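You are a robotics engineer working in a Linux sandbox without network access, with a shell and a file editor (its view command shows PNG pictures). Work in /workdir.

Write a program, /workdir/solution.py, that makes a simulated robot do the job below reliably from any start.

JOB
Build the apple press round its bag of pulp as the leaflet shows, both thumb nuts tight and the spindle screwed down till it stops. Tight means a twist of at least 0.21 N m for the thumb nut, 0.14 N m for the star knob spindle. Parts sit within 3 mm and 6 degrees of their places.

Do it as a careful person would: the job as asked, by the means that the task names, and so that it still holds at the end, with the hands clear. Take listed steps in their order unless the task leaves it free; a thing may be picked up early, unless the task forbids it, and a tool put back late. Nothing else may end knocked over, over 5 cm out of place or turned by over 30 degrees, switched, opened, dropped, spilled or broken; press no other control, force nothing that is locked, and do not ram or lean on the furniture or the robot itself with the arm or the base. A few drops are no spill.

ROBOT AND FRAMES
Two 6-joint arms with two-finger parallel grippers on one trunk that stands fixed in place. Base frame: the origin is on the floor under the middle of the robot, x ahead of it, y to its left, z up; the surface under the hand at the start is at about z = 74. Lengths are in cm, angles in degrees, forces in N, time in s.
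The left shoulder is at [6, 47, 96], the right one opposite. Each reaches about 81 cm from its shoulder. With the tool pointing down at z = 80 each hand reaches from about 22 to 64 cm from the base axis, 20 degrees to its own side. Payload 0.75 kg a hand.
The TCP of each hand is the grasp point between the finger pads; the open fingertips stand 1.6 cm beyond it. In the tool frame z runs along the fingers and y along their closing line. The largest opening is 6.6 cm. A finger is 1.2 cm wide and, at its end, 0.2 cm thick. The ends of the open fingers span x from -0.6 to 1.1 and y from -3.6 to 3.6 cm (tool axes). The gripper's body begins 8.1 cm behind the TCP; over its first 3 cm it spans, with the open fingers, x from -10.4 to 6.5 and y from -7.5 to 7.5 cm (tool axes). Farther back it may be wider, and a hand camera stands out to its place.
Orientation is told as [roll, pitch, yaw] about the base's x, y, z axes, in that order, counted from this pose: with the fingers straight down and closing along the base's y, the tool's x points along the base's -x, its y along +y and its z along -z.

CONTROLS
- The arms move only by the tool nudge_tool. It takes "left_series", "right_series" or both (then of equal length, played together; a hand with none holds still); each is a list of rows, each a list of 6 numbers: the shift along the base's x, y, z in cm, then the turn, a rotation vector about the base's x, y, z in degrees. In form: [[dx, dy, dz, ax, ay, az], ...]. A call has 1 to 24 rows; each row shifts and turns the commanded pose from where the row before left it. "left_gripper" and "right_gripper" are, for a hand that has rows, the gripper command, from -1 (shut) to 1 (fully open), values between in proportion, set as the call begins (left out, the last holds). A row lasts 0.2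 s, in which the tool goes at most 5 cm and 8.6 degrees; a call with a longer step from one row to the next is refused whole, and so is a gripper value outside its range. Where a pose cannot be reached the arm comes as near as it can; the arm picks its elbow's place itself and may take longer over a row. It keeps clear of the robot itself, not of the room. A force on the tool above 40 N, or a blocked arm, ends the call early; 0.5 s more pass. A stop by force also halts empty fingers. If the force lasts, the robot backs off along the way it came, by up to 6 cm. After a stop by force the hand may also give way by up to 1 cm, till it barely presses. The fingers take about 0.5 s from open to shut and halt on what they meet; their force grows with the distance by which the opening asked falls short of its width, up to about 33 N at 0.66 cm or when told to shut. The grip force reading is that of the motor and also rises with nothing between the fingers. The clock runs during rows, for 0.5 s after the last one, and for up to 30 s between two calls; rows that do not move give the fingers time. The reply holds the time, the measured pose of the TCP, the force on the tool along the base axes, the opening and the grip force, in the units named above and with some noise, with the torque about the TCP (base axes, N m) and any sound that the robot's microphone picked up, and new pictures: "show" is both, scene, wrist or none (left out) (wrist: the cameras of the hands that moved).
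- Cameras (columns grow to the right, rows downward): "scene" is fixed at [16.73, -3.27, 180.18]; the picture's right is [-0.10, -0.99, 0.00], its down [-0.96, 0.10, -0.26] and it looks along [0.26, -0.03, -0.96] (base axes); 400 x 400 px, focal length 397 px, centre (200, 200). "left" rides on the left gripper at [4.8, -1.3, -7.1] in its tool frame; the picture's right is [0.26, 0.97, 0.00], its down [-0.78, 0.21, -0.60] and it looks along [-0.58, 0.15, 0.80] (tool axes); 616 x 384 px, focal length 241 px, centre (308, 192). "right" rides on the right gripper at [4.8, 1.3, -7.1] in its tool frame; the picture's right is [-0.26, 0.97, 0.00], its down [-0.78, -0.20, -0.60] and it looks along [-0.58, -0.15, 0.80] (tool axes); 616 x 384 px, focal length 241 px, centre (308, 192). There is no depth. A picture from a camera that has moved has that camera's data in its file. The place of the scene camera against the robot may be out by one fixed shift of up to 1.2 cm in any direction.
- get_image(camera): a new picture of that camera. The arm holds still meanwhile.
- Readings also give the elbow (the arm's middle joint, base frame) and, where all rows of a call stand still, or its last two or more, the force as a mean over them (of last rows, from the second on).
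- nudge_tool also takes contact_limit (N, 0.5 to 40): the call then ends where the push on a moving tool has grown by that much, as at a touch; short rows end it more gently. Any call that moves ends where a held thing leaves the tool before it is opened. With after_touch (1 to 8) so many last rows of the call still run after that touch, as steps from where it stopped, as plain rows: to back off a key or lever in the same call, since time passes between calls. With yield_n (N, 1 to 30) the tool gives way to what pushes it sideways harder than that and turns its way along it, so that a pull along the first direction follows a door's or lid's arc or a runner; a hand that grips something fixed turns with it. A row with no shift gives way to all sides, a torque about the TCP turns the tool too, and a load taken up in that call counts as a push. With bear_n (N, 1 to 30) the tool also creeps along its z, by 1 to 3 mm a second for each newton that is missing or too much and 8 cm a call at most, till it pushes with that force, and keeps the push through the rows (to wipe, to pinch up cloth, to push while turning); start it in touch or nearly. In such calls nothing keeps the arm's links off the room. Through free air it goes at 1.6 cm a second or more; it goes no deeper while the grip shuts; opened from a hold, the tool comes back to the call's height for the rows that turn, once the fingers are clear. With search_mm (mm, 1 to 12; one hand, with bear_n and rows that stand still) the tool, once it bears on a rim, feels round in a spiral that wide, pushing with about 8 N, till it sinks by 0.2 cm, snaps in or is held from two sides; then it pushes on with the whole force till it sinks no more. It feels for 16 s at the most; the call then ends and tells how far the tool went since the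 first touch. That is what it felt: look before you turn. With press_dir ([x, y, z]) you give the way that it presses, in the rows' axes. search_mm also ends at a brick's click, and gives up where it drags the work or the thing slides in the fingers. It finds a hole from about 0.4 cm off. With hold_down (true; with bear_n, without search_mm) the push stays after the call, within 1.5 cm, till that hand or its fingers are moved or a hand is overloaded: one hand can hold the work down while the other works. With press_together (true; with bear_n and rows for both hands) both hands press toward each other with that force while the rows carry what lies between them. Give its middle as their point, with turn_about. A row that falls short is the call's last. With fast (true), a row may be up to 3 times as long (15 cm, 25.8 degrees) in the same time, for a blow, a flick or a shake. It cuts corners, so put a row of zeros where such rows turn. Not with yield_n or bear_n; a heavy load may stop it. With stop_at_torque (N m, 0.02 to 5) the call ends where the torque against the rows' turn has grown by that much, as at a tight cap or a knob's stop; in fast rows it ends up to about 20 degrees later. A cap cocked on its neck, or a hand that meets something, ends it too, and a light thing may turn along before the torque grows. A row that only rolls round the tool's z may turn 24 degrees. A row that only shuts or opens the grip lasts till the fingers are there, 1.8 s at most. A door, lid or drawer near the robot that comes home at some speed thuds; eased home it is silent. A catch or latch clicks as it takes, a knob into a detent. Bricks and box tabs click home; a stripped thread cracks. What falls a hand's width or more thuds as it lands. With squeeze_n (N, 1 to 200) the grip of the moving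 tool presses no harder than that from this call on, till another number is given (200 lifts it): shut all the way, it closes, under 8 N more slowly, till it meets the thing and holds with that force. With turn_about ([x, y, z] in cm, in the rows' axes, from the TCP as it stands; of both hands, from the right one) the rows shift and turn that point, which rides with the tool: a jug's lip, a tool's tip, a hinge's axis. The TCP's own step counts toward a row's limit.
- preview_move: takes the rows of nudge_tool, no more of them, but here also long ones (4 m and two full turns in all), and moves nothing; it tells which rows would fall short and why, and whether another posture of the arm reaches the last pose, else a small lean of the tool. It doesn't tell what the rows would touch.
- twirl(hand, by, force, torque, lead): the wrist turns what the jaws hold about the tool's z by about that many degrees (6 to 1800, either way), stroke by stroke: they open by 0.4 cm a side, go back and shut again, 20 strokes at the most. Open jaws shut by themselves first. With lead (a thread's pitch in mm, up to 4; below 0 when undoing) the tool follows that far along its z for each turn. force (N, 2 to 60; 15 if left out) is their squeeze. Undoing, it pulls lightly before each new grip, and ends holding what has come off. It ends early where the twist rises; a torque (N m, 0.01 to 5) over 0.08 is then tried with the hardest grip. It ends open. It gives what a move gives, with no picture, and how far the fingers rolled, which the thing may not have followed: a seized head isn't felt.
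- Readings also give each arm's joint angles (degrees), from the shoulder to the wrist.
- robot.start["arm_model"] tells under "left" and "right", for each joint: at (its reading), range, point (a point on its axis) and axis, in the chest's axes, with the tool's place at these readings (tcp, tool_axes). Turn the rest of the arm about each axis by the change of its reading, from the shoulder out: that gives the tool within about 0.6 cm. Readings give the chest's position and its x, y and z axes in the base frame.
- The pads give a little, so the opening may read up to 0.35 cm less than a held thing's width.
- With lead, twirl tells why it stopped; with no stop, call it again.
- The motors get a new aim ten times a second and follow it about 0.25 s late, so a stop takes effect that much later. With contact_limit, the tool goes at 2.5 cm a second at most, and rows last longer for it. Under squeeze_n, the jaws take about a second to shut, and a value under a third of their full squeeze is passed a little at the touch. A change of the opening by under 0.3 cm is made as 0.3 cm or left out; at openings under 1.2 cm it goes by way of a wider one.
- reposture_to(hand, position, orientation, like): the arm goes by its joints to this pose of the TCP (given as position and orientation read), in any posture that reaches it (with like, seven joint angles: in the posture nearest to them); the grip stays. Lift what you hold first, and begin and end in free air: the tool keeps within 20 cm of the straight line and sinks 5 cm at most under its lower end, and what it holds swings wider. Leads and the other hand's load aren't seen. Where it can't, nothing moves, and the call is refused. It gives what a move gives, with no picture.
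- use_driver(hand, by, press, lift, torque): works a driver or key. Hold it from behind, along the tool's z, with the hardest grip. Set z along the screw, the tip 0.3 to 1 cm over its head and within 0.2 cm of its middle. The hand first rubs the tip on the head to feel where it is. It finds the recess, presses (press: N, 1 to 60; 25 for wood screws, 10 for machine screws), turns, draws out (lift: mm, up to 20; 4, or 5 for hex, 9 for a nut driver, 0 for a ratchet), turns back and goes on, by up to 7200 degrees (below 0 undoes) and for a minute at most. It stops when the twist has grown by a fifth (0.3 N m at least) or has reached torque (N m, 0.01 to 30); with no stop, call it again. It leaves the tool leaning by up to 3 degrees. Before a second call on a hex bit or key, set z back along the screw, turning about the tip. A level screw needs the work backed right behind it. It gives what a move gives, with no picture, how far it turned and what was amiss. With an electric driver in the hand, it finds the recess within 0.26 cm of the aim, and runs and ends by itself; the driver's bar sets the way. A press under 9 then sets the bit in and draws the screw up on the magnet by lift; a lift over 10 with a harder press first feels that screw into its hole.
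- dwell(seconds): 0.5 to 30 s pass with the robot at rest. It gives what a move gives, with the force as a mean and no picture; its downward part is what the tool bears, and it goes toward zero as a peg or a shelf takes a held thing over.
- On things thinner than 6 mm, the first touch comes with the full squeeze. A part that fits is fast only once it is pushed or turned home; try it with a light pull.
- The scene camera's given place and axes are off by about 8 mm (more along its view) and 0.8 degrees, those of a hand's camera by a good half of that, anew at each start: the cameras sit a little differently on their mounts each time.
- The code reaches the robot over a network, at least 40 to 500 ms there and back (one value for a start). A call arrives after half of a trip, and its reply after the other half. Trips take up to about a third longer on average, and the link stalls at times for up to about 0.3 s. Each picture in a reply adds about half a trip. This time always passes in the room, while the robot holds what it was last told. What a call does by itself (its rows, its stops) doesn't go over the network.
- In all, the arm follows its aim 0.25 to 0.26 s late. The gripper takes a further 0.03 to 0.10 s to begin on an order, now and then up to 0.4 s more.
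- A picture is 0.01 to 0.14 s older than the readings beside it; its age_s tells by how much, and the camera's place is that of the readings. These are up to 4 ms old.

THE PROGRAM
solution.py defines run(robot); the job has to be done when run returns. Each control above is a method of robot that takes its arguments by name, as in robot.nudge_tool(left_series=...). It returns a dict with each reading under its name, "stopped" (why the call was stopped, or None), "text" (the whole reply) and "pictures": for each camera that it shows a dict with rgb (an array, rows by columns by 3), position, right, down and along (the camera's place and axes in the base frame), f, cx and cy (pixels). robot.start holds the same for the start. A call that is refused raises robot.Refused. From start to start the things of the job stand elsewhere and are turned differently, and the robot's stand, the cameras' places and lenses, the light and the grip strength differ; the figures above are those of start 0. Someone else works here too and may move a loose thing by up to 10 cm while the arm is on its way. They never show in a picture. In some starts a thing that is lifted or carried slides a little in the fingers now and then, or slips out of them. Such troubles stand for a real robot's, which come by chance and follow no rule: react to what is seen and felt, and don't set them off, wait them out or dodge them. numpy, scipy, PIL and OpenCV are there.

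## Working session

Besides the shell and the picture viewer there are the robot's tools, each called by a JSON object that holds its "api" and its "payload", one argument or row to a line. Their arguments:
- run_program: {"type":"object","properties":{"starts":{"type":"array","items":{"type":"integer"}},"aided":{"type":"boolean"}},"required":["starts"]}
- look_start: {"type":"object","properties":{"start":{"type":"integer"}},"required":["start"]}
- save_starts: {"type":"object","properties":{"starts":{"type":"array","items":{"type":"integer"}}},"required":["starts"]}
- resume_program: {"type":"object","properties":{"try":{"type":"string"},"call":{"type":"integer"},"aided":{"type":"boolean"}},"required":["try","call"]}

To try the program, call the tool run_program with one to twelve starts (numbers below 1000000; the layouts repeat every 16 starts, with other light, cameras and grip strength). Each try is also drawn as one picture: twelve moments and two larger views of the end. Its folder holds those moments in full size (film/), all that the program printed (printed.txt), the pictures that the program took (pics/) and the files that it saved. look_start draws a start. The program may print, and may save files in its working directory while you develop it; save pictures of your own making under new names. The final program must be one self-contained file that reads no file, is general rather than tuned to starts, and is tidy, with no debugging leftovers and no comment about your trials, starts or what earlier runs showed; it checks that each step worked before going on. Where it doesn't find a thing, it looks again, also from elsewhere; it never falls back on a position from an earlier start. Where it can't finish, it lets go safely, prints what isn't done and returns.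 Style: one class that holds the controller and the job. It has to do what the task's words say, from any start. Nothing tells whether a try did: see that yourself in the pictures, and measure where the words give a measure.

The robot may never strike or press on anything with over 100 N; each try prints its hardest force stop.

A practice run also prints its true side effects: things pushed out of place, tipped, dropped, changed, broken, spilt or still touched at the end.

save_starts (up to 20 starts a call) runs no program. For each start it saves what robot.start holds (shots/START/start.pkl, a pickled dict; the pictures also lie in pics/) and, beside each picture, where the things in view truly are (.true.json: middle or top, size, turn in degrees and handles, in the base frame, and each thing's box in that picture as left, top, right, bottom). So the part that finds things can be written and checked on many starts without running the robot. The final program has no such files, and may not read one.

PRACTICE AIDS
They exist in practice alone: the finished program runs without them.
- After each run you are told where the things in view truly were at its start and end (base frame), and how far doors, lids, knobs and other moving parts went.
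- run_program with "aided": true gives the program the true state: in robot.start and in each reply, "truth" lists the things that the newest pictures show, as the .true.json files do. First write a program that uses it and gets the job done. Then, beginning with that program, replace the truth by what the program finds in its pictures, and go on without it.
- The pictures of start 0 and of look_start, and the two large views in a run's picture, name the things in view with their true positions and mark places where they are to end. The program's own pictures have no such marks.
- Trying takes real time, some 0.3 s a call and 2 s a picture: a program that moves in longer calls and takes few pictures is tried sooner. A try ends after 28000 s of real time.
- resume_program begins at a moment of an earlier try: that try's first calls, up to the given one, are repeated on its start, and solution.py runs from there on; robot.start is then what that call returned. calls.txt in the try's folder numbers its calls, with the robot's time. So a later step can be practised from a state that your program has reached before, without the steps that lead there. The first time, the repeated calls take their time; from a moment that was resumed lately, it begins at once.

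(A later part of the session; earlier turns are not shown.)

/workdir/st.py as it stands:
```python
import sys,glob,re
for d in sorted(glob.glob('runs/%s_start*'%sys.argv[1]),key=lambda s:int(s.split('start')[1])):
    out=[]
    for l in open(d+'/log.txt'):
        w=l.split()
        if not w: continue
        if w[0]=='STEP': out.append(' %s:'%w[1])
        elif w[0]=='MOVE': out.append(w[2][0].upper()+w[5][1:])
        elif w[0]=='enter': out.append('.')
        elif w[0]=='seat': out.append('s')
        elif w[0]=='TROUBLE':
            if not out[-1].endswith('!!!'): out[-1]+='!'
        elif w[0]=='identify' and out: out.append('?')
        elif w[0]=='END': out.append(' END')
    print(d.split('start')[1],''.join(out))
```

{"api": "run_program", "payload": {
  "starts": [101,102,103,104,105,106,107,108,109,110],
  "aided": true
}}

```text
start 101: the program ran to its end; ended at 2619 s after 1575 calls; force stops 0; side effects: none; picture: runs/056_start101/film.png
truly, at the start (base frame, cm): stave middle [61.5, 26.0, 79.1], turned -90.0 degrees; stave middle [61.5, 20.2, 79.1], turned -90.0 degrees; stave middle [61.5, 14.4, 79.1], turned -90.0 degrees; stave middle [61.5, 8.6, 79.1], turned -90.0 degrees; stave middle [53.0, 26.0, 79.1], turned -90.0 degrees; stave middle [53.0, 20.2, 79.1], turned -90.0 degrees; stave middle [53.0, 14.4, 79.1], turned -90.0 degrees; stave middle [53.0, 8.6, 79.1], turned -90.0 degrees; stave middle [44.5, 26.0, 79.1], turned -90.0 degrees; stave middle [44.5, 20.2, 79.1], turned -90.0 degrees; steel hoop middle [41.9, -34.0, 75.8], turned -177.0 degrees; apple pulp bag middle [42.6, -52.1, 78.0], turned -40.0 degrees; pressing plate middle [55.5, -27.0, 76.8], turned -90.0 degrees; cross beam middle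 [63.5, -34.0, 76.9], turned -90.0 degrees; black sleeve middle [39.9, 5.1, 76.7], turned 156.0 degrees; black sleeve middle [69.8, 20.5, 74.8], turned 91.0 degrees
truly, at the end (base frame, cm): stave middle [52.9, -13.3, 81.7], turned -179.0 degrees; stave middle [49.8, -12.3, 81.7], turned -36.0 degrees; stave middle [49.8, -3.7, 81.7], turned -145.0 degrees; stave middle [48.0, -9.6, 81.7], turned -72.0 degrees; stave middle [47.9, -6.4, 81.7], turned -109.0 degrees; steel hoop middle [53.0, -8.0, 85.5], turned -66.0 degrees; pressing plate middle [52.9, -8.1, 85.2], turned -130.0 degrees; cross beam middle [53.0, -7.9, 90.1], turned -90.0 degrees; thumb nut middle [53.0, 1.8, 91.7], turned -46.0 degrees; thumb nut middle [53.0, -17.8, 91.7], turned 163.0 degrees; star knob spindle middle [53.0, -7.9, 90.9], turned 131.0 degrees
Trouble: the right arm stopped short: stopped in row 8 (right hand): the held thing left the tool; the commanded pose is now the measured one.
The press is built, the nuts are tight and the spindle is screwed down.

start 102: the program ran to its end; ended at 2434 s after 1292 calls; force stops 0; side effects: none; picture: runs/056_start102/film.png
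truly, at the start (base frame, cm): stave middle [56.5, 36.0, 79.1], turned -90.0 degrees; stave middle [56.5, 30.2, 79.1], turned -90.0 degrees; stave middle [56.5, 24.4, 79.1], turned -90.0 degrees; stave middle [56.5, 18.6, 79.1], turned -90.0 degrees; stave middle [48.0, 36.0, 79.1], turned -90.0 degrees; stave middle [48.0, 30.2, 79.1], turned -90.0 degrees; stave middle [48.0, 24.4, 79.1], turned -90.0 degrees; stave middle [48.0, 18.6, 79.1], turned -90.0 degrees; stave middle [39.5, 36.0, 79.1], turned -90.0 degrees; stave middle [39.5, 30.2, 79.1], turned -90.0 degrees; steel hoop middle [38.5, -19.5, 75.8], turned -90.0 degrees; apple pulp bag middle [40.9, -36.0, 78.9], turned 94.0 degrees; pressing plate middle [50.5, -17.0, 76.8], turned -90.0 degrees; cross beam middle [58.5, -24.0, 76.9], turned -90.0 degrees; black sleeve middle [31.6, 43.5, 74.8], turned 180.0 degrees; black sleeve middle [40.6, 24.6, 76.7], turned -165.0 degrees
truly, at the end (base frame, cm): stave middle [51.0, -2.3, 81.7], turned -144.0 degrees; stave middle [48.0, -3.3, 81.7], turned 0.0 degrees; stave middle [47.9, 7.3, 81.7], turned 0.0 degrees; stave middle [44.8, -2.3, 81.7], turned -36.0 degrees; stave middle [44.8, 6.2, 81.7], turned 36.0 degrees; stave middle [42.8, 0.4, 81.7], turned -72.0 degrees; stave middle [43.0, 3.6, 81.7], turned -108.0 degrees; steel hoop middle [48.0, 2.1, 85.5], turned -163.0 degrees; apple pulp bag middle [47.9, 2.0, 81.5], turned 176.0 degrees; pressing plate middle [48.0, 2.1, 85.2], turned -100.0 degrees; cross beam middle [47.9, 2.0, 90.1], turned -90.0 degrees; black sleeve middle [47.9, -7.8, 87.5], turned -87.0 degrees; thumb nut middle [48.0, 11.8, 91.7], turned 139.0 degrees; thumb nut middle [47.9, -7.8, 91.7], turned -73.0 degrees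; star knob spindle middle [47.9, 2.0, 90.9], turned 70.0 degrees
The press is built, the nuts are tight and the spindle is screwed down.

start 103: the program ran to its end; ended at 2486 s after 1499 calls; force stops 0; side effects: none; picture: runs/056_start103/film.png
truly, at the start (base frame, cm): stave middle [56.5, 26.0, 79.1], turned -90.0 degrees; stave middle [56.5, 20.2, 79.1], turned -90.0 degrees; stave middle [56.5, 14.4, 79.1], turned -90.0 degrees; stave middle [56.5, 8.6, 79.1], turned -90.0 degrees; stave middle [48.0, 26.0, 79.1], turned -90.0 degrees; stave middle [48.0, 20.2, 79.1], turned -90.0 degrees; stave middle [48.0, 14.4, 79.1], turned -90.0 degrees; stave middle [48.0, 8.6, 79.1], turned -90.0 degrees; stave middle [39.5, 26.0, 79.1], turned -90.0 degrees; stave middle [39.5, 20.2, 79.1], turned -90.0 degrees; steel hoop middle [38.5, -29.5, 75.8], turned -90.0 degrees; apple pulp bag middle [37.6, -44.3, 78.9], turned -105.0 degrees; pressing plate middle [50.5, -27.0, 76.8], turned -90.0 degrees; cross beam middle [58.5, -34.0, 76.9], turned -90.0 degrees; black sleeve middle [34.0, -4.1, 76.7], turned 98.0 degrees; black sleeve middle [29.0, -17.9, 75.8], turned -171.0 degrees
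truly, at the end (base frame, cm): stave middle [52.9, -9.6, 81.7], turned -108.0 degrees; stave middle [52.9, -6.4, 81.7], turned -72.0 degrees; stave middle [51.0, -12.3, 81.7], turned -144.0 degrees; stave middle [51.0, -3.8, 81.7], turned -36.0 degrees; stave middle [47.9, -13.3, 81.7], turned 180.0 degrees; stave middle [47.9, -2.7, 81.7], turned -1.0 degrees; stave middle [44.7, -12.3, 81.7], turned -37.0 degrees; stave middle [44.8, -3.7, 81.7], turned -144.0 degrees; stave middle [42.8, -9.6, 81.7], turned -72.0 degrees; stave middle [42.8, -6.3, 81.7], turned 72.0 degrees; steel hoop middle [47.8, -7.9, 85.5], turned -9.0 degrees; apple pulp bag middle [47.8, -8.1, 81.5], turned -124.0 degrees; pressing plate middle [47.9, -7.9, 85.2], turned -70.0 degrees; cross beam middle [47.9, -8.1, 90.1], turned -90.0 degrees; black sleeve middle [47.9, 1.8, 87.5], turned 129.0 degrees; thumb nut middle [47.9, 1.8, 91.7], turned 31.0 degrees
The press is built, the nuts are tight and the spindle is screwed down.

start 104: the program ran to its end; ended at 2652 s after 1450 calls; force stops 0; side effects: none; picture: runs/056_start104/film.png
truly, at the start (base frame, cm): stave middle [56.5, 26.0, 79.1], turned -90.0 degrees; stave middle [56.5, 20.2, 79.1], turned -90.0 degrees; stave middle [56.5, 14.4, 79.1], turned -90.0 degrees; stave middle [56.5, 8.6, 79.1], turned -90.0 degrees; stave middle [48.0, 26.0, 79.1], turned -90.0 degrees; stave middle [48.0, 20.2, 79.1], turned -90.0 degrees; stave middle [48.0, 14.4, 79.1], turned -90.0 degrees; stave middle [48.0, 8.6, 79.1], turned -90.0 degrees; stave middle [39.5, 26.0, 79.1], turned -90.0 degrees; stave middle [39.5, 20.2, 79.1], turned -90.0 degrees; steel hoop middle [38.5, -29.5, 75.8], turned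 -90.0 degrees; apple pulp bag middle [34.4, -52.9, 78.0], turned -56.0 degrees; pressing plate middle [50.5, -27.0, 76.8], turned -90.0 degrees; cross beam middle [58.5, -34.0, 76.9], turned -90.0 degrees; black sleeve middle [64.9, 21.9, 74.8], turned 90.0 degrees; black sleeve middle [31.4, 10.8, 76.7], turned 19.0 degrees
truly, at the end (base frame, cm): stave middle [52.9, -9.7, 81.7], turned -108.0 degrees; stave middle [52.9, -6.4, 81.7], turned -72.0 degrees; stave middle [51.0, -12.3, 81.7], turned -144.0 degrees; stave middle [51.1, -3.7, 81.7], turned -35.0 degrees; stave middle [47.9, -13.3, 81.7], turned 180.0 degrees; stave middle [44.8, -12.3, 81.7], turned -36.0 degrees; stave middle [44.8, -3.7, 81.7], turned -144.0 degrees; stave middle [42.8, -9.6, 81.7], turned -72.0 degrees; stave middle [42.9, -6.3, 81.7], turned 72.0 degrees; steel hoop middle [47.8, -8.0, 85.5], turned -7.0 degrees; apple pulp bag middle [47.8, -8.2, 81.5], turned -25.0 degrees; pressing plate middle [47.8, -8.0, 85.2], turned -71.0 degrees; cross beam middle [47.9, -8.1, 90.1], turned -90.0 degrees; thumb nut middle [48.0, 1.8, 91.7], turned 174.0 degrees; thumb nut middle [47.9, -17.8, 91.7], turned -71.0 degrees; star knob spindle middle [47.9, -8.1, 90.9], turned 90.0 degrees
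The press is built, the nuts are tight and the spindle is screwed down.

start 105: the program ran to its end; ended at 3017 s after 1556 calls; force stops 0; side effects: none; picture: runs/056_start105/film.png
truly, at the start (base frame, cm): stave middle [51.5, 21.0, 79.1], turned -90.0 degrees; stave middle [51.5, 15.2, 79.1], turned -90.0 degrees; stave middle [51.5, 9.4, 79.1], turned -90.0 degrees; stave middle [51.5, 3.6, 79.1], turned -90.0 degrees; stave middle [43.0, 21.0, 79.1], turned -90.0 degrees; stave middle [43.0, 15.2, 79.1], turned -90.0 degrees; stave middle [43.0, 9.4, 79.1], turned -90.0 degrees; stave middle [43.0, 3.6, 79.1], turned -90.0 degrees; stave middle [34.5, 21.0, 79.1], turned -90.0 degrees; stave middle [34.5, 15.2, 79.1], turned -90.0 degrees; steel hoop middle [33.5, -34.5, 75.8], turned -90.0 degrees; apple pulp bag middle [33.5, -46.8, 78.9], turned -90.0 degrees; pressing plate middle [45.5, -32.0, 76.8], turned -90.0 degrees; cross beam middle [53.5, -39.0, 76.9], turned -90.0 degrees; black sleeve middle [47.6, 2.9, 76.7], turned -159.0 degrees; black sleeve middle [56.7, 23.4, 76.7], turned -98.0 degrees
truly, at the end (base frame, cm): stave middle [48.1, -14.7, 81.7], turned -108.0 degrees; stave middle [48.0, -11.5, 81.7], turned -72.0 degrees; stave middle [46.1, -17.4, 81.7], turned -144.0 degrees; stave middle [46.1, -8.8, 81.7], turned -36.0 degrees; stave middle [42.9, -18.4, 81.7], turned 180.0 degrees; stave middle [43.0, -7.8, 81.7], turned 180.0 degrees; stave middle [39.8, -17.3, 81.7], turned -36.0 degrees; stave middle [39.9, -8.8, 81.7], turned -144.0 degrees; stave middle [37.9, -14.6, 81.7], turned -72.0 degrees; stave middle [37.9, -11.4, 81.7], turned 70.0 degrees; steel hoop middle [43.0, -13.0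, 85.5], turned -8.0 degrees; apple pulp bag middle [42.9, -13.0, 81.5], turned -54.0 degrees; pressing plate middle [43.0, -13.1, 85.2], turned -110.0 degrees; cross beam middle [43.1, -13.0, 90.1], turned -90.0 degrees; black sleeve middle [42.9, -22.9, 87.5], turned -149.0 degrees; black sleeve middle [43.1, -3.3, 87.5], turned -102.0 degrees
Trouble: the stave has slid in the fingers.
The press is built, the nuts are tight and the spindle is screwed down.

start 106: the program ran to its end; ended at 2562 s after 1566 calls; force stops 0; side effects: none; picture: runs/056_start106/film.png
truly, at the start (base frame, cm): stave middle [61.5, 31.0, 79.1], turned -90.0 degrees; stave middle [61.5, 25.2, 79.1], turned -90.0 degrees; stave middle [61.5, 19.4, 79.1], turned -90.0 degrees; stave middle [61.5, 13.6, 79.1], turned -90.0 degrees; stave middle [53.0, 31.0, 79.1], turned -90.0 degrees; stave middle [53.0, 25.2, 79.1], turned -90.0 degrees; stave middle [53.0, 19.4, 79.1], turned -90.0 degrees; stave middle [53.0, 13.6, 79.1], turned -90.0 degrees; stave middle [44.5, 31.0, 79.1], turned -90.0 degrees; stave middle [44.5, 25.2, 79.1], turned -90.0 degrees; steel hoop middle [43.5, -24.5, 75.8], turned -90.0 degrees; apple pulp bag middle [44.6, -44.0, 78.6], turned 151.0 degrees; pressing plate middle [55.5, -22.0, 76.8], turned -90.0 degrees; cross beam middle [63.5, -29.0, 76.9], turned -90.0 degrees; black sleeve middle [37.6, 16.4, 76.7], turned 89.0 degrees; black sleeve middle [32.9, 12.1, 74.8], turned -86.0 degrees
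truly, at the end (base frame, cm): stave middle [56.1, 1.3, 81.7], turned -36.0 degrees; stave middle [52.9, -8.3, 81.7], turned -179.0 degrees; stave middle [53.0, 2.4, 81.7], turned 0.0 degrees; stave middle [49.9, -7.3, 81.7], turned -36.0 degrees; stave middle [49.9, 1.3, 81.7], turned -144.0 degrees; stave middle [47.9, -4.6, 81.7], turned -72.0 degrees; stave middle [48.0, -1.3, 81.7], turned 72.0 degrees; steel hoop middle [52.9, -2.9, 85.5], turned 1.0 degrees; apple pulp bag middle [52.9, -2.9, 81.5], turned -103.0 degrees; pressing plate middle [52.8, -3.0, 85.2], turned -139.0 degrees; cross beam middle [52.9, -3.0, 90.1], turned -90.0 degrees; black sleeve middle [53.0, 6.8, 87.5], turned 158.0 degrees; black sleeve middle [53.0, -12.7, 87.5], turned -40.0 degrees; thumb nut middle [53.0, 6.8, 91.7], turned 151.0 degrees; thumb nut middle [53.0, -12.8, 91.7], turned 97.0 degrees; star knob spindle middle [52.9, -3.0, 90.9], turned 119.0 degrees
The press is built, the nuts are tight and the spindle is screwed down.

start 107: the program ran to its end; ended at 2692 s after 1620 calls; force stops 0; side effects: none; picture: runs/056_start107/film.png
truly, at the start (base frame, cm): stave middle [61.5, 31.0, 79.1], turned -90.0 degrees; stave middle [61.5, 25.2, 79.1], turned -90.0 degrees; stave middle [61.5, 19.4, 79.1], turned -90.0 degrees; stave middle [61.5, 13.6, 79.1], turned -90.0 degrees; stave middle [53.0, 31.0, 79.1], turned -90.0 degrees; stave middle [53.0, 25.2, 79.1], turned -90.0 degrees; stave middle [53.0, 19.4, 79.1], turned -90.0 degrees; stave middle [53.0, 13.6, 79.1], turned -90.0 degrees; stave middle [44.5, 31.0, 79.1], turned -90.0 degrees; stave middle [44.5, 25.2, 79.1], turned -90.0 degrees; steel hoop middle [43.5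, -24.5, 75.8], turned -90.0 degrees; apple pulp bag middle [39.5, -40.8, 78.9], turned -81.0 degrees; pressing plate middle [55.5, -22.0, 76.8], turned -90.0 degrees; cross beam middle [63.5, -29.0, 76.9], turned -90.0 degrees; black sleeve middle [47.9, 18.5, 76.7], turned 150.0 degrees; black sleeve middle [64.1, 26.6, 76.7], turned -179.0 degrees
truly, at the end (base frame, cm): stave middle [58.0, -4.7, 81.7], turned -108.0 degrees; stave middle [52.9, -8.4, 81.7], turned 180.0 degrees; stave middle [49.8, -7.3, 81.7], turned -36.0 degrees; stave middle [47.9, -4.6, 81.7], turned -72.0 degrees; stave middle [47.9, -1.3, 81.7], turned -109.0 degrees; steel hoop middle [52.9, -3.1, 85.5], turned 0.0 degrees; apple pulp bag middle [52.8, -3.0, 81.5], turned 20.0 degrees; pressing plate middle [52.9, -2.9, 85.2], turned -140.0 degrees; cross beam middle [52.9, -3.0, 90.1], turned -90.0 degrees; thumb nut middle [53.0, 6.8, 91.7], turned -1.0 degrees; thumb nut middle [52.9, -12.8, 91.7], turned 168.0 degrees; star knob spindle middle [52.9, -3.0, 90.9], turned 53.0 degrees
The press is built, the nuts are tight and the spindle is screwed down.

start 108: the program ran to its end; ended at 2829 s after 1593 calls; force stops 0; side effects: none; picture: runs/056_start108/film.png
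truly, at the start (base frame, cm): stave middle [61.5, 26.0, 79.1], turned -90.0 degrees; stave middle [61.5, 20.2, 79.1], turned -90.0 degrees; stave middle [61.5, 14.4, 79.1], turned -90.0 degrees; stave middle [61.5, 8.6, 79.1], turned -90.0 degrees; stave middle [53.0, 26.0, 79.1], turned -90.0 degrees; stave middle [53.0, 20.2, 79.1], turned -90.0 degrees; stave middle [53.0, 14.4, 79.1], turned -90.0 degrees; stave middle [53.0, 8.6, 79.1], turned -90.0 degrees; stave middle [44.5, 26.0, 79.1], turned -90.0 degrees; stave middle [44.5, 20.2, 79.1], turned -90.0 degrees; steel hoop middle [43.5, -29.5, 75.8], turned -90.0 degrees; apple pulp bag middle [46.6, -51.3, 78.1], turned -17.0 degrees; pressing plate middle [55.5, -27.0, 76.8], turned -90.0 degrees; cross beam middle [63.5, -34.0, 76.9], turned -90.0 degrees; black sleeve middle [31.8, -2.3, 74.8], turned 94.0 degrees; black sleeve middle [35.3, -10.7, 76.7], turned -119.0 degrees
truly, at the end (base frame, cm): stave middle [58.0, -9.6, 81.7], turned -108.0 degrees; stave middle [49.9, -12.3, 81.7], turned -37.0 degrees; stave middle [47.9, -9.7, 81.7], turned -72.0 degrees; stave middle [47.9, -6.3, 81.7], turned -110.0 degrees; steel hoop middle [52.9, -8.1, 85.5], turned -21.0 degrees; apple pulp bag middle [53.0, -7.9, 81.5], turned -46.0 degrees; pressing plate middle [52.9, -8.0, 85.2], turned -80.0 degrees; cross beam middle [53.0, -8.0, 90.1], turned -90.0 degrees; thumb nut middle [53.0, 1.8, 91.7], turned 43.0 degrees; thumb nut middle [53.0, -17.8, 91.7], turned 50.0 degrees; star knob spindle middle [53.0, -8.0, 90.9], turned 175.0 degrees
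Trouble: the bag isn't where it was.
Trouble: the right arm stopped short: stopped in row 11 (right hand): the held thing left the tool; the commanded pose is now the measured one.
The press is built, the nuts are tight and the spindle is screwed down.

start 109: the program ran to its end; ended at 2595 s after 1645 calls; force stops 0; side effects: none; picture: runs/056_start109/film.png
truly, at the start (base frame, cm): stave middle [61.5, 26.0, 79.1], turned -90.0 degrees; stave middle [61.5, 20.2, 79.1], turned -90.0 degrees; stave middle [61.5, 14.4, 79.1], turned -90.0 degrees; stave middle [61.5, 8.6, 79.1], turned -90.0 degrees; stave middle [53.0, 26.0, 79.1], turned -90.0 degrees; stave middle [53.0, 20.2, 79.1], turned -90.0 degrees; stave middle [53.0, 14.4, 79.1], turned -90.0 degrees; stave middle [53.0, 8.6, 79.1], turned -90.0 degrees; stave middle [44.5, 26.0, 79.1], turned -90.0 degrees; stave middle [44.5, 20.2, 79.1], turned -90.0 degrees; steel hoop middle [40.5, -33.1, 75.8], turned 76.0 degrees; apple pulp bag middle [43.1, -51.9, 78.0], turned 13.0 degrees; pressing plate middle [55.5, -27.0, 76.8], turned -90.0 degrees; cross beam middle [63.5, -34.0, 76.9], turned -90.0 degrees; black sleeve middle [35.9, -9.3, 76.7], turned 12.0 degrees; black sleeve middle [36.2, -3.1, 76.7], turned -68.0 degrees
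truly, at the end (base frame, cm): stave middle [58.0, -9.6, 81.7], turned -108.0 degrees; stave middle [56.1, -12.2, 81.7], turned -144.0 degrees; stave middle [53.0, -13.3, 81.7], turned -179.0 degrees; stave middle [53.0, -2.7, 81.7], turned -2.0 degrees; stave middle [49.8, -12.2, 81.7], turned -36.0 degrees; stave middle [49.9, -3.7, 81.7], turned -144.0 degrees; stave middle [48.0, -9.6, 81.7], turned -72.0 degrees; stave middle [48.0, -6.3, 81.7], turned -109.0 degrees; steel hoop middle [53.1, -8.0, 85.5], turned -19.0 degrees; apple pulp bag middle [53.0, -8.0, 81.5], turned 124.0 degrees; pressing plate middle [53.1, -8.0, 85.2], turned -90.0 degrees; cross beam middle [53.0, -7.9, 90.1], turned -90.0 degrees; black sleeve middle [53.0, -17.8, 87.5], turned -17.0 degrees; thumb nut middle [53.0, 1.8, 91.7], turned -16.0 degrees; thumb nut middle [53.0, -17.8, 91.7], turned -87.0 degrees; star knob spindle middle [53.0, -7.9, 90.9], turned 70.0 degrees
Trouble: the stave has slid in the fingers.
Trouble: the bag isn't where it was.
The press is built, the nuts are tight and the spindle is screwed down.

start 110: the program ran to its end; ended at 3189 s after 1734 calls; force stops 0; side effects: none; picture: runs/056_start110/film.png
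truly, at the start (base frame, cm): stave middle [61.5, 31.0, 79.1], turned -90.0 degrees; stave middle [61.5, 25.2, 79.1], turned -90.0 degrees; stave middle [61.5, 19.4, 79.1], turned -90.0 degrees; stave middle [61.5, 13.6, 79.1], turned -90.0 degrees; stave middle [53.0, 31.0, 79.1], turned -90.0 degrees; stave middle [53.0, 25.2, 79.1], turned -90.0 degrees; stave middle [53.0, 19.4, 79.1], turned -90.0 degrees; stave middle [53.0, 13.6, 79.1], turned -90.0 degrees; stave middle [44.5, 31.0, 79.1], turned -90.0 degrees; stave middle [44.5, 25.2, 79.1], turned -90.0 degrees; steel hoop middle [39.3, -26.9, 75.8], turned -69.0 degrees; apple pulp bag middle [53.4, -49.5, 78.0], turned 62.0 degrees; pressing plate middle [55.5, -22.0, 76.8], turned -90.0 degrees; cross beam middle [63.5, -29.0, 76.9], turned -90.0 degrees; black sleeve middle [56.1, 14.6, 76.7], turned -44.0 degrees; black sleeve middle [36.1, 28.2, 76.7], turned 2.0 degrees
truly, at the end (base frame, cm): stave middle [57.9, -4.6, 81.7], turned -108.0 degrees; stave middle [57.9, -1.4, 81.7], turned -72.0 degrees; stave middle [52.9, -8.3, 81.7], turned -179.0 degrees; stave middle [49.8, -7.2, 81.7], turned -37.0 degrees; stave middle [47.9, -4.6, 81.7], turned -71.0 degrees; stave middle [47.9, -1.3, 81.7], turned -108.0 degrees; steel hoop middle [52.9, -3.0, 85.5], turned 41.0 degrees; pressing plate middle [52.8, -3.1, 85.2], turned -140.0 degrees; cross beam middle [52.9, -3.0, 90.1], turned -90.0 degrees; thumb nut middle [52.9, 6.8, 91.7], turned 120.0 degrees; thumb nut middle [52.9, -12.8, 91.7], turned 107.0 degrees; star knob spindle middle [52.9, -3.0, 90.9], turned 127.0 degrees
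The press is built, the nuts are tight and the spindle is screwed down.
```

```bash
cd /workdir; ls; ls runs | tail -5; python st.py 056 | tail -60
```

```text
__pycache__
ba.py
build.sh
cal2.pkl
cal3.pkl
cal5.pkl
cal5.py
cal6.py
cand0.pkl
cand1.pkl
close.pkl
crop.py
data.py
dev.py
dev_solution.py
devrun.py
dist.py
eng.py
exp1.py
exp2.py
final.py
final_055.py
kin.py
lf
lg
mem.txt
mont.py
o1.txt
o2.txt
old
pics
plot.py
press.py
press_old.py
rr.py
runs
shapefit.py
shots
show.py
sil.npy
solution.py
src
src_035
src_040
src_044
src_045
src_047
src_053
src_055
st.py
start0
sv.py
t1.py
t10.py
t11.py
t12.py
t13.py
t14.py
t15.py
t16.py
t17.py
t18.py
t19.py
t2.py
t20.py
t21.py
t22.py
t23.py
t24.py
t25.py
t26.py
t27.py
t28.py
t29.py
t3.py
t30.py
t31.py
t32.py
t33.py
t34.py
t35.py
t36.py
t37.py
t38.py
t39.py
t4.py
t40.py
t41.py
t42.py
t43.py
t44.py
t45.py
t46.py
t47.py
t48.py
t49.py
t5.py
t50.py
t51.py
t52.py
t53.py
t54.py
t55.py
t56.py
t57.py
t58.py
t59.py
t6.py
t60.py
t61.py
t62.py
t7.py
t8.py
t9.py
v
v0.pkl
viz.py
w0.pkl
w1.pkl
056_start106
056_start107
056_start108
056_start109
056_start110
101  0:L36.sR48.s 1:L42.sR30.s 2:L36...sR12.s 3:L42.sR30.s 4:L36.ssR30..s 5:L60.ss 6:L60.s 7:L36.s 8:L48..sR12..s.s 9:L48.s 10:R12.ss 11:R24!?R24.sss 12:R24.ss 13:?L48.s 14:R18.s 15:R30.ss 16:L36.s 17:R42.s 18:?R48..s END
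102  0:L30.s 1:L18.s 2:L30.s 3:L12.s 4:L48.s 5:L12..s 6:L24....s 7:L12.s 8:L18.s 9:L12.s 10:R24.ss 11:R30.ss 12:R30.sss 13:L48.s 14:L42.s 15:R36.s 16:L6.ss 17:L42.s 18:R72.s END
103  0:L36.sR30.s 1:L36.sR24.s 2:L36...sR6.s 3:L36.sR24.s 4:L30.sR12.s 5:L48.s 6:L54.s 7:L36..s 8:L30.s 9:L36.s 10:R0.sss.ss 11:R18.ssR18.ssss 12:R12.sss 13:L30.ss 14:R0.s 15:R18.s 16:L30.s 17:R24.s 18:R48.s END
104  0:L36.sR24.s 1:L36.sR24.s 2:L36.sR6.s 3:L30.sR24.s 4:L24.sR12.s 5:L48.s 6:L48.s 7:L36.s 8:L30.s 9:L36.ss 10:R0.ss 11:R12.sss 12:R12.sss 13:L54.s 14:?R24.s 15:R18.ss.s 16:L24.s 17:R6.s 18:R48.s END
105  0:L30.sR6.s 1:L30.sR12.s 2:L30.sR6...!R19.sR6.s 3:L36.sR0.s 4:L30.sR12.s 5:L42.s 6:L54.s 7:L36.s 8:L36.s 9:L48.s 10:R0.sss 11:R0.ss 12:R0.ss 13:L30.ss 14:L24.sR0.s 15:R0.ss 16:L30.s 17:R0.s 18:R72.s END
106  0:L30.sL60..s 1:L30.sR42.s 2:L48.s 3:L30.sR42.s 4:L24.sR36..s 5:L42..s 6:L42..ss 7:L36.s 8:L30.s 9:L30.s 10:??R24.sss 11:R30.sss.sssR30.sssR30.sss 12:R30.ss 13:L30.ss 14:L66.ss 15:R42.s 16:L24.s 17:R24..s 18:R42.ss END
107  0:L30.sL60.s 1:L30.sR42.s 2:L48.s 3:L30.ssR42.s 4:L24.sR36.s 5:L42..s 6:L48..s 7:L36.s 8:L30.s 9:L30.s 10:R24.ssssR24....ssss 11:R30.ssssR30.ssR30.ssR30.sss 12:R30.sss 13:L30..ss 14:L12.sR18.s 15:R36.s 16:L24.s 17:L84.s 18:R54.s END
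108  0:L42..sR48.s 1:L42.sR36....s 2:L36.sR12.s 3:L36.sR30.s 4:L36.ssR36.s 5:L60.s 6:L60.s 7:L36....s 8:L48.sR18.s 9:L48..s 10:R12.ssss 11:R24!?R24!?R24.ss 12:R24.ss 13:R66..s 14:R12.s 15:R30.ss 16:L36..ss 17:R42.s 18:R54.s END
109  0:L36.sR48.s 1:L36.sR30.s 2:L36.sR12.s 3:L42.sR30.s 4:L36.sR30...!R40.s 5:L60..s 6:L60.s 7:L36.s 8:L48.sR12...ss 9:L48.s 10:R12.sssss.ss 11:R24!?R24.ssss 12:R24.ss 13:L36.ss 14:R12.s 15:R36...ss.ss 16:L36.s 17:R24.s 18:R72.s END
110  0:L30.sL60.s 1:L30.sR42.s 2:L48.s 3:L30.sR36..s 4:L24.sR36.s 5:L42..s 6:L48.s 7:L36.s 8:L30..s 9:L30.s 10:R24.sss 11:R30.ssR30.ssR30.ssR30.ssssR30.ss 12:R30.sss 13:??L30.ss 14:??????L30.sR18.s 15:R42.ss.ss 16:L30.s 17:R18.s 18:??R42.s END
```

```bash
cd /workdir; cat build.sh; diff -r src src_055; wc -l src/*
```

```text
#!/bin/bash
cd /workdir && cat src/[a-z]_*.py > press.py && grep -v "#dbg$" press.py > final.py && python - <<'E'
import ast,builtins,re
s=open('/workdir/final.py').read(); t=ast.parse(s)
for i,l in enumerate(s.split('\n')):
    if len(l)>100: print('long',i+1,len(l),l.strip()[:60])
words=re.findall(r'[A-Za-z_]\w*',s)
from collections import Counter; c=Counter(words)
for n in ast.walk(t):
    if isinstance(n,ast.FunctionDef):
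        if c[n.name]<2 and n.name not in('__init__','run'): print('unused def',n.name)
        st={x.id for x in ast.walk(n) if isinstance(x,ast.Name) and isinstance(x.ctx,ast.Store)}|{a.arg for a in n.args.args}
        ld={x.id for x in ast.walk(n) if isinstance(x,ast.Name) and isinstance(x.ctx,ast.Load)}
        if st-ld-{'_','self'}: print('unused var',n.name,st-ld-{'_','self'})
stored={x.id for x in ast.walk(t) if isinstance(x,ast.Name) and isinstance(x.ctx,ast.Store)}|{x.name for x in ast.walk(t) if isinstance(x,(ast.FunctionDef,ast.ClassDef,ast.ExceptHandler))}|{x.arg for x in ast.walk(t) if isinstance(x,ast.arg)}|{(x.asname or x.name) for x in ast.walk(t) if isinstance(x,ast.alias)}
loaded={x.id for x in ast.walk(t) if isinstance(x,ast.Name) and isinstance(x.ctx,ast.Load)}
print('undefined',loaded-stored-set(dir(builtins)),'unused',{x for x in stored-loaded if x and x.isupper()})
meths={x.name for x in ast.walk(t) if isinstance(x,ast.FunctionDef)}|{'robot','chance','troubles','base','fixed','parts','arms'}
print('unknown attrs',set(re.findall(r'self\.(\w+)',s))-meths, len(s.split('\n')),'lines')
E
diff -r src/e_ctl.py src_055/e_ctl.py
32c32
<         self.troubles = (RuntimeError, ValueError, robot.Refused)
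---
>         self.troubles = (RuntimeError, robot.Refused)
diff -r src/h_hand.py src_055/h_hand.py
214d213
<         log(__import__("traceback").format_exc()[-900:]) if isinstance(trouble, ValueError) or "way" in str(trouble) else None  #dbg
   296 src/a_geom.py
   159 src/b_vision.py
   105 src/c_arm.py
   186 src/d_kit.py
   462 src/e_ctl.py
   191 src/f_find.py
   168 src/g_fine.py
   249 src/h_hand.py
   105 src/i_screw.py
   141 src/j_job.py
  2062 total
```

```bash
cd /workdir; cat src/d_kit.py src/j_job.py
```

```text
# ---------------------------------------------------------------- the kit

TABLE_HEIGHT = 74.0
TABLE = (-22.0, 60.0, -80.0, 75.0)
BOARD, BOARD_TOP = (-18.0, 14.0, -39.0, 39.0), 0.85
WOOD = np.array([0.09, 0.32, 0.31])  # the table's tint against the board's
POST_Y, POST_SHOULDER, ROD_TOP = 9.8, 11.68, 18.5
SOCKETS = [spin(Z, 90 + 36 * k) @ shift(5.3) for k in range(10)]
SOCKET_RIM, SOCKET_FLOOR = 4.7, 3.5
SOCKET_ORDER = (7, 8, 6, 9, 5, 0, 4, 1, 3, 2)  # from the far side to the near one
TRAY_SPOTS = grid((0, -3, 3), (0, -3, 3), [SOCKET_FLOOR])
HOLDERS = [shift(x, y) for x in (8.5, 0, -8.5) for y in (34, 28.2, 22.4, 16.6) if x >= 0 or y > 25]
HOLDER_RIM = 2.27
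CUP = shift(1.52, -34.55)  # the spindle's holder on the board
CLEARINGS = [(-14, 5), (-14, -5), (-13, 14), (-11, -15), (-4, 19), (-10, -23), (2, -19),
             (-13.5, 26), (-10, -32)]  # spots on the board to change a hold at, where free
LEAFLET = [(0, -21, 0.3), (0, 21, 0.3), (14.2, 21, 26.4), (14.2, -21, 26.4)]
ANY_TURN = spin(Z, np.arange(0, 360, 10.0))
HALF_TURNS = ANY_TURN[::18]
STANDING, UPSIDE_DOWN = (0, [0], 0), (180, [0], 0)


def holds(width, yaws, tilts, heights, depth, price=0.0, frame=EYE):
    """Ways to hold a part: the fingertips reach `depth` beyond a point this high in `frame`."""
    yaw, tilt, height = grid(yaws, tilts, heights).T
    poses = frame @ shift(z=height) @ pointing(yaw, tilt) @ shift(-TIP[X], 0, depth - TIP[Z])
    return [Rec(pose=pose, width=width, price=price + min(abs(lean) / 45, 2) ** 2)
            for pose, lean in zip(poses, tilt)]


def new_kind(name, shape, turns, ways, lies, spot, tint, usual, sides=(), weight=0.1):
    """A sort of part.

    `turns` leave it looking the same. `lies` are the tilts, headings and heights that it may rest
    at. `spot` is the height and the radii of the patch that shows its `tint`: its colour against
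    the board's, and the spread of that. `usual` is the share of its edges that pictures show.
    `sides` are the headings at which it may be laid on its side. `weight` is about how far it
    pulls the hand down.
    """
    points, (level, inner, outer) = skin(shape, 0.45), spot

    def resting(tilt, headings, height):
        pose = spin(Y, tilt) @ shift(z=-level)
        return spin(Z, list(headings)) @ shift(z=height - moved(pose, points)[:, Z].min()) @ pose

    body = points[abs(points[:, Z] - level) < outer + 0.6]
    body = body[norm(body[:, :2], axis=1) >= inner]
    return Rec(name=name, shape=shape, skin=points, turns=turns, holds=ways, weight=weight,
               rests=np.vstack([resting(*lie) for lie in lies]), sides=resting(90, sides, 0),
               middle=shift(z=points[:, Z].max() / 2), core=shift(z=level), radii=(inner, outer),
               body=body[::len(body) // 200 + 1] * (0.9, 0.9, 1), tint=np.array(tint), usual=usual)


def either_way_up(turns, length):
    return np.vstack([turns, shift(z=length) @ spin(X, 180) @ turns])


STAVE = new_kind(
    "stave", [box(0.98, 2.37, 0, 8.5, step=0.3)], either_way_up(HALF_TURNS, 8.5),
    ways=holds(0.98, [90], span(60, 6), [7.5], 0.7)
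    + holds(2.37, [0], span(78, 6), [7.5], 0.6, 0.3)
    + holds(2.37, [0], span(60, 6), [7.95], 0.4, 0.8)
    + holds(2.56, [-22.5, 22.5], span(54, 6), [7.5], 0.5, 1.5)
    + holds(2.56, [-22.5, 22.5], span(54, 6), [7.95], 0.4, 2.0)
    + holds(2.37, [0], (-110, -90, -70, -50, 50, 70, 90, 110), [4.25, 6.0], 0.3, 2.0)
    + holds(0.98, [90], (-110, -90, -75, 75, 90, 110), [6.5], 0.6, 2.0),
    lies=[(0, range(0, 180, 15), 0), (90, range(0, 180, 6), 0), (81, range(0, 360, 6), 0)],
    sides=(0, 90),
    spot=(4.25, 0, 2.5), tint=[(0.4, 0.3, 0.28), (0.35, 0.06, 0.08)], usual=0.8)
HOOP = new_kind(
    "hoop", [drum(6.43, 1.4, 1.8, bore=4.66, ends=[1]), rim(6.48, 0),
             drum(6.48, 0, 1.7, bore=6.1, step=0)], ANY_TURN,
    ways=holds(1.82, [0], span(36, 6), [1.2], 0.6, frame=shift(y=5.57))
    + holds(1.82, [0], span(36, 6), [1.2], 0.6, frame=shift(y=-5.57)),
    lies=[STANDING], weight=0.4,
    spot=(0.9, 4.8, 6.4), tint=[(0.3, 0.03, 0.0), (0.6, 0.05, 0.05)], usual=0.7)
BAG = new_kind(
    "bag", lathe([(3.7, 0), (4.2, 0.7), (4.2, 4.9), (3.3, 5.6), (1.0, 6.0)])
    + [drum(0.95, 6.0, 8.05, top=1.285, ends=[1])], ANY_TURN,
    ways=holds(2.35, [0], span(96, 6), [7.2], 0.6),
    lies=[STANDING, (11, range(0, 360, 90), 0), (90, range(0, 360, 20), 0)],
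    sides=(0, 90, 180, 270), weight=0.8,
    spot=(3.0, 0, 3.8), tint=[(0.25, 0.15, 0.3), (0.35, 0.05, 0.08)], usual=0.63)
PLATE = new_kind(
    "plate", [drum(4.28, 0, 1.48), drum(1.99, 1.48, 3.87, ends=[1])], ANY_TURN,
    ways=holds(4.0, [0], span(42, 6), [3.1], 0.7),
    lies=[STANDING], weight=0.35,
    spot=(1.0, 2.5, 4.0), tint=[(0.4, 0.26, 0.28), (0.3, 0.05, 0.07)], usual=0.73)
SLEEVE = new_kind(
    "sleeve", [drum(0.87, 0, 3.59, bore=0.42, step=0.25)], either_way_up(ANY_TURN, 3.59),
    ways=holds(1.76, [0], span(108, 6), [2.3], 0.45)
    + holds(3.59, [0], span(24, 12), [0], 0.45, 2.0, frame=shift(z=1.8) @ spin(X, 90)),
    lies=[STANDING, (90, range(0, 180, 12), 0)], sides=(0, 90),
    spot=(1.8, 0, 0.7), tint=[(-0.85, 0.05, 0.0), (0.35, 0.08, 0.08)], usual=0.8)
BEAM = new_kind(
    "beam", [box(3.18, 22.58, 0, 1.58), rim(0.43, 1.58, -POST_Y, 0.25), rim(0.62, 1.58, 0, 0.25),
             rim(0.43, 1.58, POST_Y, 0.25)], HALF_TURNS,
    ways=holds(3.2, [90], span(42, 6), [0.9], 0.55),
    lies=[(0, range(0, 180, 3), 0), (0, span(30, 3), 1.25)], weight=1.5,
    spot=(0.8, 0, 11), tint=[(-0.05, 0.76, 0.05), (0.4, 0.2, 0.1)], usual=0.82)
NUT = new_kind(
    "nut", [drum(1.455, 0.62, 1.7, bore=0.37, step=0.25),
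            drum(0.79, 0, 0.62, ends=[0], step=0.25)], ANY_TURN,
    ways=holds(2.9, [0], span(180, 6), [1.15], 0.5),
    lies=[STANDING, UPSIDE_DOWN] + [(tilt, range(0, 360, 20), 0) for tilt in (25, 50, 70, 90)],
    sides=(0, 90, 180, 270),
    spot=(1.1, 0, 1.1), tint=[(-0.25, 0.27, 0.9), (0.6, 0.15, 0.3)], usual=0.78)
SPINDLE = new_kind(
    "spindle", [drum(0.45, 0, 5.02, ends=[0], step=0.25), drum(1.06, 5.02, 5.92, ends=[0]),
                drum(2.2, 5.92, 7.38)], ANY_TURN,
    ways=holds(4.9, [0], span(108, 6), [6.65], 0.6)
    + holds(0.9, [0], (-150, -135, -120, -105, -90, 90, 105, 120, 135, 150), [3.6], 0.5),
    lies=[STANDING, UPSIDE_DOWN] + [(tilt, range(0, 360, 8), 0) for tilt in (90, 75)],
    sides=(0, 90, 180, 270), weight=0.3,
    spot=(6.5, 0, 1.4), tint=[(-0.55, 0.05, 0.0), (0.4, 0.09, 0.09)], usual=0.62)
ORDER = [STAVE] * 10 + [HOOP, BAG, PLATE, SLEEVE, SLEEVE, BEAM, NUT, NUT, SPINDLE]
STAVE_TOP = shift(z=8.5)

# The height of the part's foot when it is down, the angle between its flats, and the squeeze (N)
# and the twist (N m) that it is tightened with.
NUT_THREAD = Rec(seat=16.87, pitch=0.125, flats=45, squeeze=200, twist=0.3)
SPINDLE_THREAD = Rec(seat=13.2, pitch=0.4, flats=60, squeeze=15, twist=0.22)


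def on_board(points):
    return ((points[..., :2] > BOARD[::2]) & (points[..., :2] < BOARD[1::2])).all(-1)


def new_part(kind, pose=None):
    """A part. `sure`: its pose is beyond doubt. `haunts`: where else to seek it first."""
    return Rec(kind=kind, pose=pose, sure=False, haunts=[], looks=0)


def place(pose, entry=0.0, drops=(0.0,), within=0.45, loose=False, thread=None):
    """Where a part rests, how high above that it meets its seat, and from where it may be let go.

    A `loose` seat doesn't centre the part.
    """
    return Rec(pose=pose, entry=entry, rise=entry + 1.0, drops=np.array(drops), within=within,
               loose=loose, thread=thread)


def socket_place(k):
    return place(SOCKETS[k] @ shift(z=SOCKET_FLOOR), SOCKET_RIM - SOCKET_FLOOR, (0, 0.4, 0.7), 0.22)


def holder_place(holder):
    return place(holder @ shift(z=BOARD_TOP), HOLDER_RIM - BOARD_TOP)


def sits(part, where, picky=False):
    """Whether a part is in this place; if `picky`, also near the middle of a loose seat."""
    turn = six_of(inv(where.pose @ part.kind.turns) @ part.pose)[:, 3:] * (1, 1, 0.4)
    miss = ((part.pose - where.pose) @ part.kind.middle)[:3, 3]
    if where.thread:
        miss[Z] -= np.clip(miss[Z], where.thread.seat - where.pose[Z, 3], 0)
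    if picky and where.loose and norm(miss[:2]) > 0.15:
        return False
    return norm(miss) < where.within and norm(turn, axis=1).min() < 5.5


def fixtures():
    """The table, the parts board with its holders, the base of the press and two zones to shun."""
    x0, x1, y0, y1 = BOARD
    corners = [(x0, y0, BOARD_TOP), (x1, y0, BOARD_TOP), (x1, y1, BOARD_TOP), (x0, y1, BOARD_TOP)]
    shape = [slab(-4, TABLE, 0, step=0), slab(-1, BOARD, BOARD_TOP, step=0),
             wires(zip(corners, corners[1:] + corners[:1]), 1.5),
             box(14.4, 23.5, 0, 2.0, step=0), box(4, 2.2, 3.0, 4.4, x=-8, step=0),
             drum(7.47, 1.5, 3.3, step=0), drum(7.47, 3.3, 4.37, bore=7.15, step=0),
             rim(7.47, 4.37, step=0.7)]
    for side in (-1, 1):
        shape.append(wires([((-5.2, 11.77 * side, 2.0), (5.2, 11.77 * side, 2.0)),
                            ((7.2 * side, -9.7, 2.0), (7.2 * side, 9.7, 2.0))], 0.8))
        post = [drum(1.3, 2.0, 4.0, top=0.9, step=0), drum(0.885, 4.0, POST_SHOULDER, ends=[1]),
                drum(0.378, POST_SHOULDER, ROD_TOP - 0.1, ends=[])]
        shape += placed(post, shift(y=POST_Y * side))
    for socket in SOCKETS:
        shape += placed([box(1.6, 3.0, 3.0, SOCKET_RIM, step=0)], socket)
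    for holder in HOLDERS:
        shape += placed([box(1.72, 3.17, BOARD_TOP, HOLDER_RIM, step=0.8)], holder)
    shape += placed([drum(1.6, BOARD_TOP, 3.85, bore=0.7, ends=[1])], CUP)
    shape += [box(0.56, 0.56, BOARD_TOP, 2.1, -8.8, y, step=0) for y in (16.7, 22.5)]
    shape += [box(5.6, 1.4, BOARD_TOP, 2.1, 10.5, y, step=0) for y in (-19.5, -32.5)]
    far_corners = [box(26, 28, 0, 10, 32, 57, step=0), box(24, 28, 0, 7, 34, -59, step=0)]
    return shape + far_corners

    # -- setting staves upright

    def crooked_staves(self):
        """Looks the basket over from several sides. Returns the staves that are out of place."""
        staves = list(islice(self.steps(), len(SOCKETS)))
        tops = np.array([(target.pose @ STAVE_TOP)[:3, 3] + (0, 0, 0.2) for _, target in staves])
        need, views = np.ones(len(tops)), []
        for _ in range(4):
            views.append(self.next_view(None, tops, need, views))
        for part, target in staves:
            part.pose = target.pose
        for part, target in staves:
            fit = self.match(part, views, target.pose, (0.1, 0.1, 0.1, 2, 3, 2),
                             spin(Y, span(10, 1)))
            part.sure = fit.share > 0.72 * STAVE.usual
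            part.pose = fit.pose if part.sure else part.pose
            log("review", "%.2f" % fit.share, fit.count, ((fit.pose - target.pose) @ STAVE.middle)[:3, 3])  #dbg
        return [(part, target) for part, target in staves if not (part.sure and sits(part, target))]

    def touch_for(self, part):
        """The hand and the tool pose that best put a fingertip on top of a stave."""
        top, others, offers = (part.pose @ STAVE_TOP)[:3, 3], self.things(part), []
        tools = shift(*top) @ pointing(*grid(span(90, 10), range(15, 76, 6)).T) @ shift(*-NAIL)
        for hand in SIDE:
            costs = self.reach_cost(hand, tools, 2) + 2 * tools[:, Z, Z]
            offers += [(costs[k] + self.room_cost(hand, tools[k], 0, 2, others, 0.3), hand, k)
                       for k in np.flatnonzero(np.isfinite(costs))]
        cost, hand, k = min(offers, default=(np.inf, None, 0))
        log("touch", cost, hand, tools[k][:3, 2])  #dbg
        if cost == np.inf:
            raise RuntimeError("neither hand reaches the leaning stave")
        return hand, tools[k]

    def set_upright(self, part, target):
        """Puts a fingertip on top of a leaning stave and draws the top over the foot."""
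        hand, tool = self.touch_for(part)
        x, y, _ = ((target.pose - part.pose) @ STAVE_TOP)[:3, 3]
        way = shift([0, 0, x, x], [0, 0, y, y], [0.6, -0.25, -0.25, 2]) @ tool
        self.set_opening(hand, SPARE)
        self.go_to(hand, shift(z=2) @ tool)
        self.look(hand)
        self.set_opening(hand, 0)
        self.steer(hand, way[0], NAIL)
        for start, end in zip(way, way[1:]):
            self.glide(hand, end, 0.3, start)
            log("upright", (end - self.tool(hand))[:3, 3], self.arms[hand].force)  #dbg
        self.set_opening(hand, SPARE)

    def straighten_staves(self):
        """Makes sure that all staves stand upright in their sockets."""
        for _ in range(5):
            try:
                crooked = self.crooked_staves()
                if not crooked:
                    return
                for part, target in crooked:
                    if part.sure and norm((part.pose - target.pose)[:3, 3]) < 0.3:
                        self.set_upright(part, target)
                    else:
                        self.install(part, target)
            except self.troubles as trouble:
                self.recover(trouble)
        raise LookupError("a stave won't stand upright")

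    # -- the job

    def steps(self):
        """The parts with their places, in the leaflet's order."""
        def of(kind):
            return [part for part in self.parts if part.kind is kind]

        def posts(kind):
            parts = sorted(of(kind), key=lambda part: 0 if part.pose is None else -part.pose[Y, 3])
            return zip(parts, (POST_Y, -POST_Y))

        yield from zip(of(STAVE), map(socket_place, SOCKET_ORDER))
        yield of(HOOP)[0], place(shift(z=10.58), 1.42, within=0.26, loose=True)
        yield of(BAG)[0], place(shift(z=SOCKET_FLOOR), 8.9, within=0.26, loose=True)
        yield of(PLATE)[0], place(shift(z=9.25), 3.15, within=0.26, loose=True)
        for sleeve, y in posts(SLEEVE):
            yield sleeve, place(shift(0, y, POST_SHOULDER), ROD_TOP - POST_SHOULDER, (0, 1, 2))
        yield of(BEAM)[0], place(shift(z=15.28), ROD_TOP - 15.28, within=0.3)
        for nut, y in posts(NUT):
            yield nut, place(shift(0, y, 17.63), ROD_TOP - 17.63, thread=NUT_THREAD)
        yield of(SPINDLE)[0], place(shift(z=14.8), 2.06, (0, 0.6), thread=SPINDLE_THREAD)

    def put_down(self, hand):
        """Sets a held part down in a free place, or else lowers it till it touches, and lets go."""
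        arm, part = self.arms[hand], self.arms[hand].held
        for halt in self.halts(part):
            try:
                plan = self.plan(part, None, halt)
                if plan:
                    self.deliver(plan)
                    self.release(plan)
            except self.troubles as trouble:
                self.recover(trouble)
            if arm.held is None:
                return
        self.nudge(hand, [[0, 0, -1.5, 0, 0, 0]] * 20, contact_limit=12)
        part.pose, arm.held = self.pose_of(part), None
        self.set_opening(hand, min(arm.width + SPARE, OPEN))
        self.sync(hand)

    def park(self):
        """Gets both hands empty and clear of the work."""
        for hand, arm in self.arms.items():
            for _ in range(3):
                try:
                    if arm.held is not None:
                        self.put_down(hand)
                    self.travel(hand, REST)
                    break
                except self.troubles as trouble:
                    self.recover(trouble)

    def build(self):
        """Does the job, or as much of it as can be done."""
        done = 0
        try:
            self.wake()
            self.find_press()
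            self.take_stock(self.survey())
            checkpoint(self, "stock")  #dbg
            for part, target in self.steps():
                log("STEP", done, part.kind.name)  #dbg
                if part.kind is HOOP:
                    self.straighten_staves()
                self.install(part, target)
                checkpoint(self, "step%d" % done)  #dbg
                done += 1
            print("The press is built, the nuts are tight and the spindle is screwed down.")
        except (LookupError, *self.troubles) as trouble:
            log("GIVE UP", trouble)  #dbg
            print(f"Stopped: {trouble}. Not done: {', '.join(kind.name for kind in ORDER[done:])}.")
        self.park()


def run(robot):
    PressBuilder(robot).build()
```

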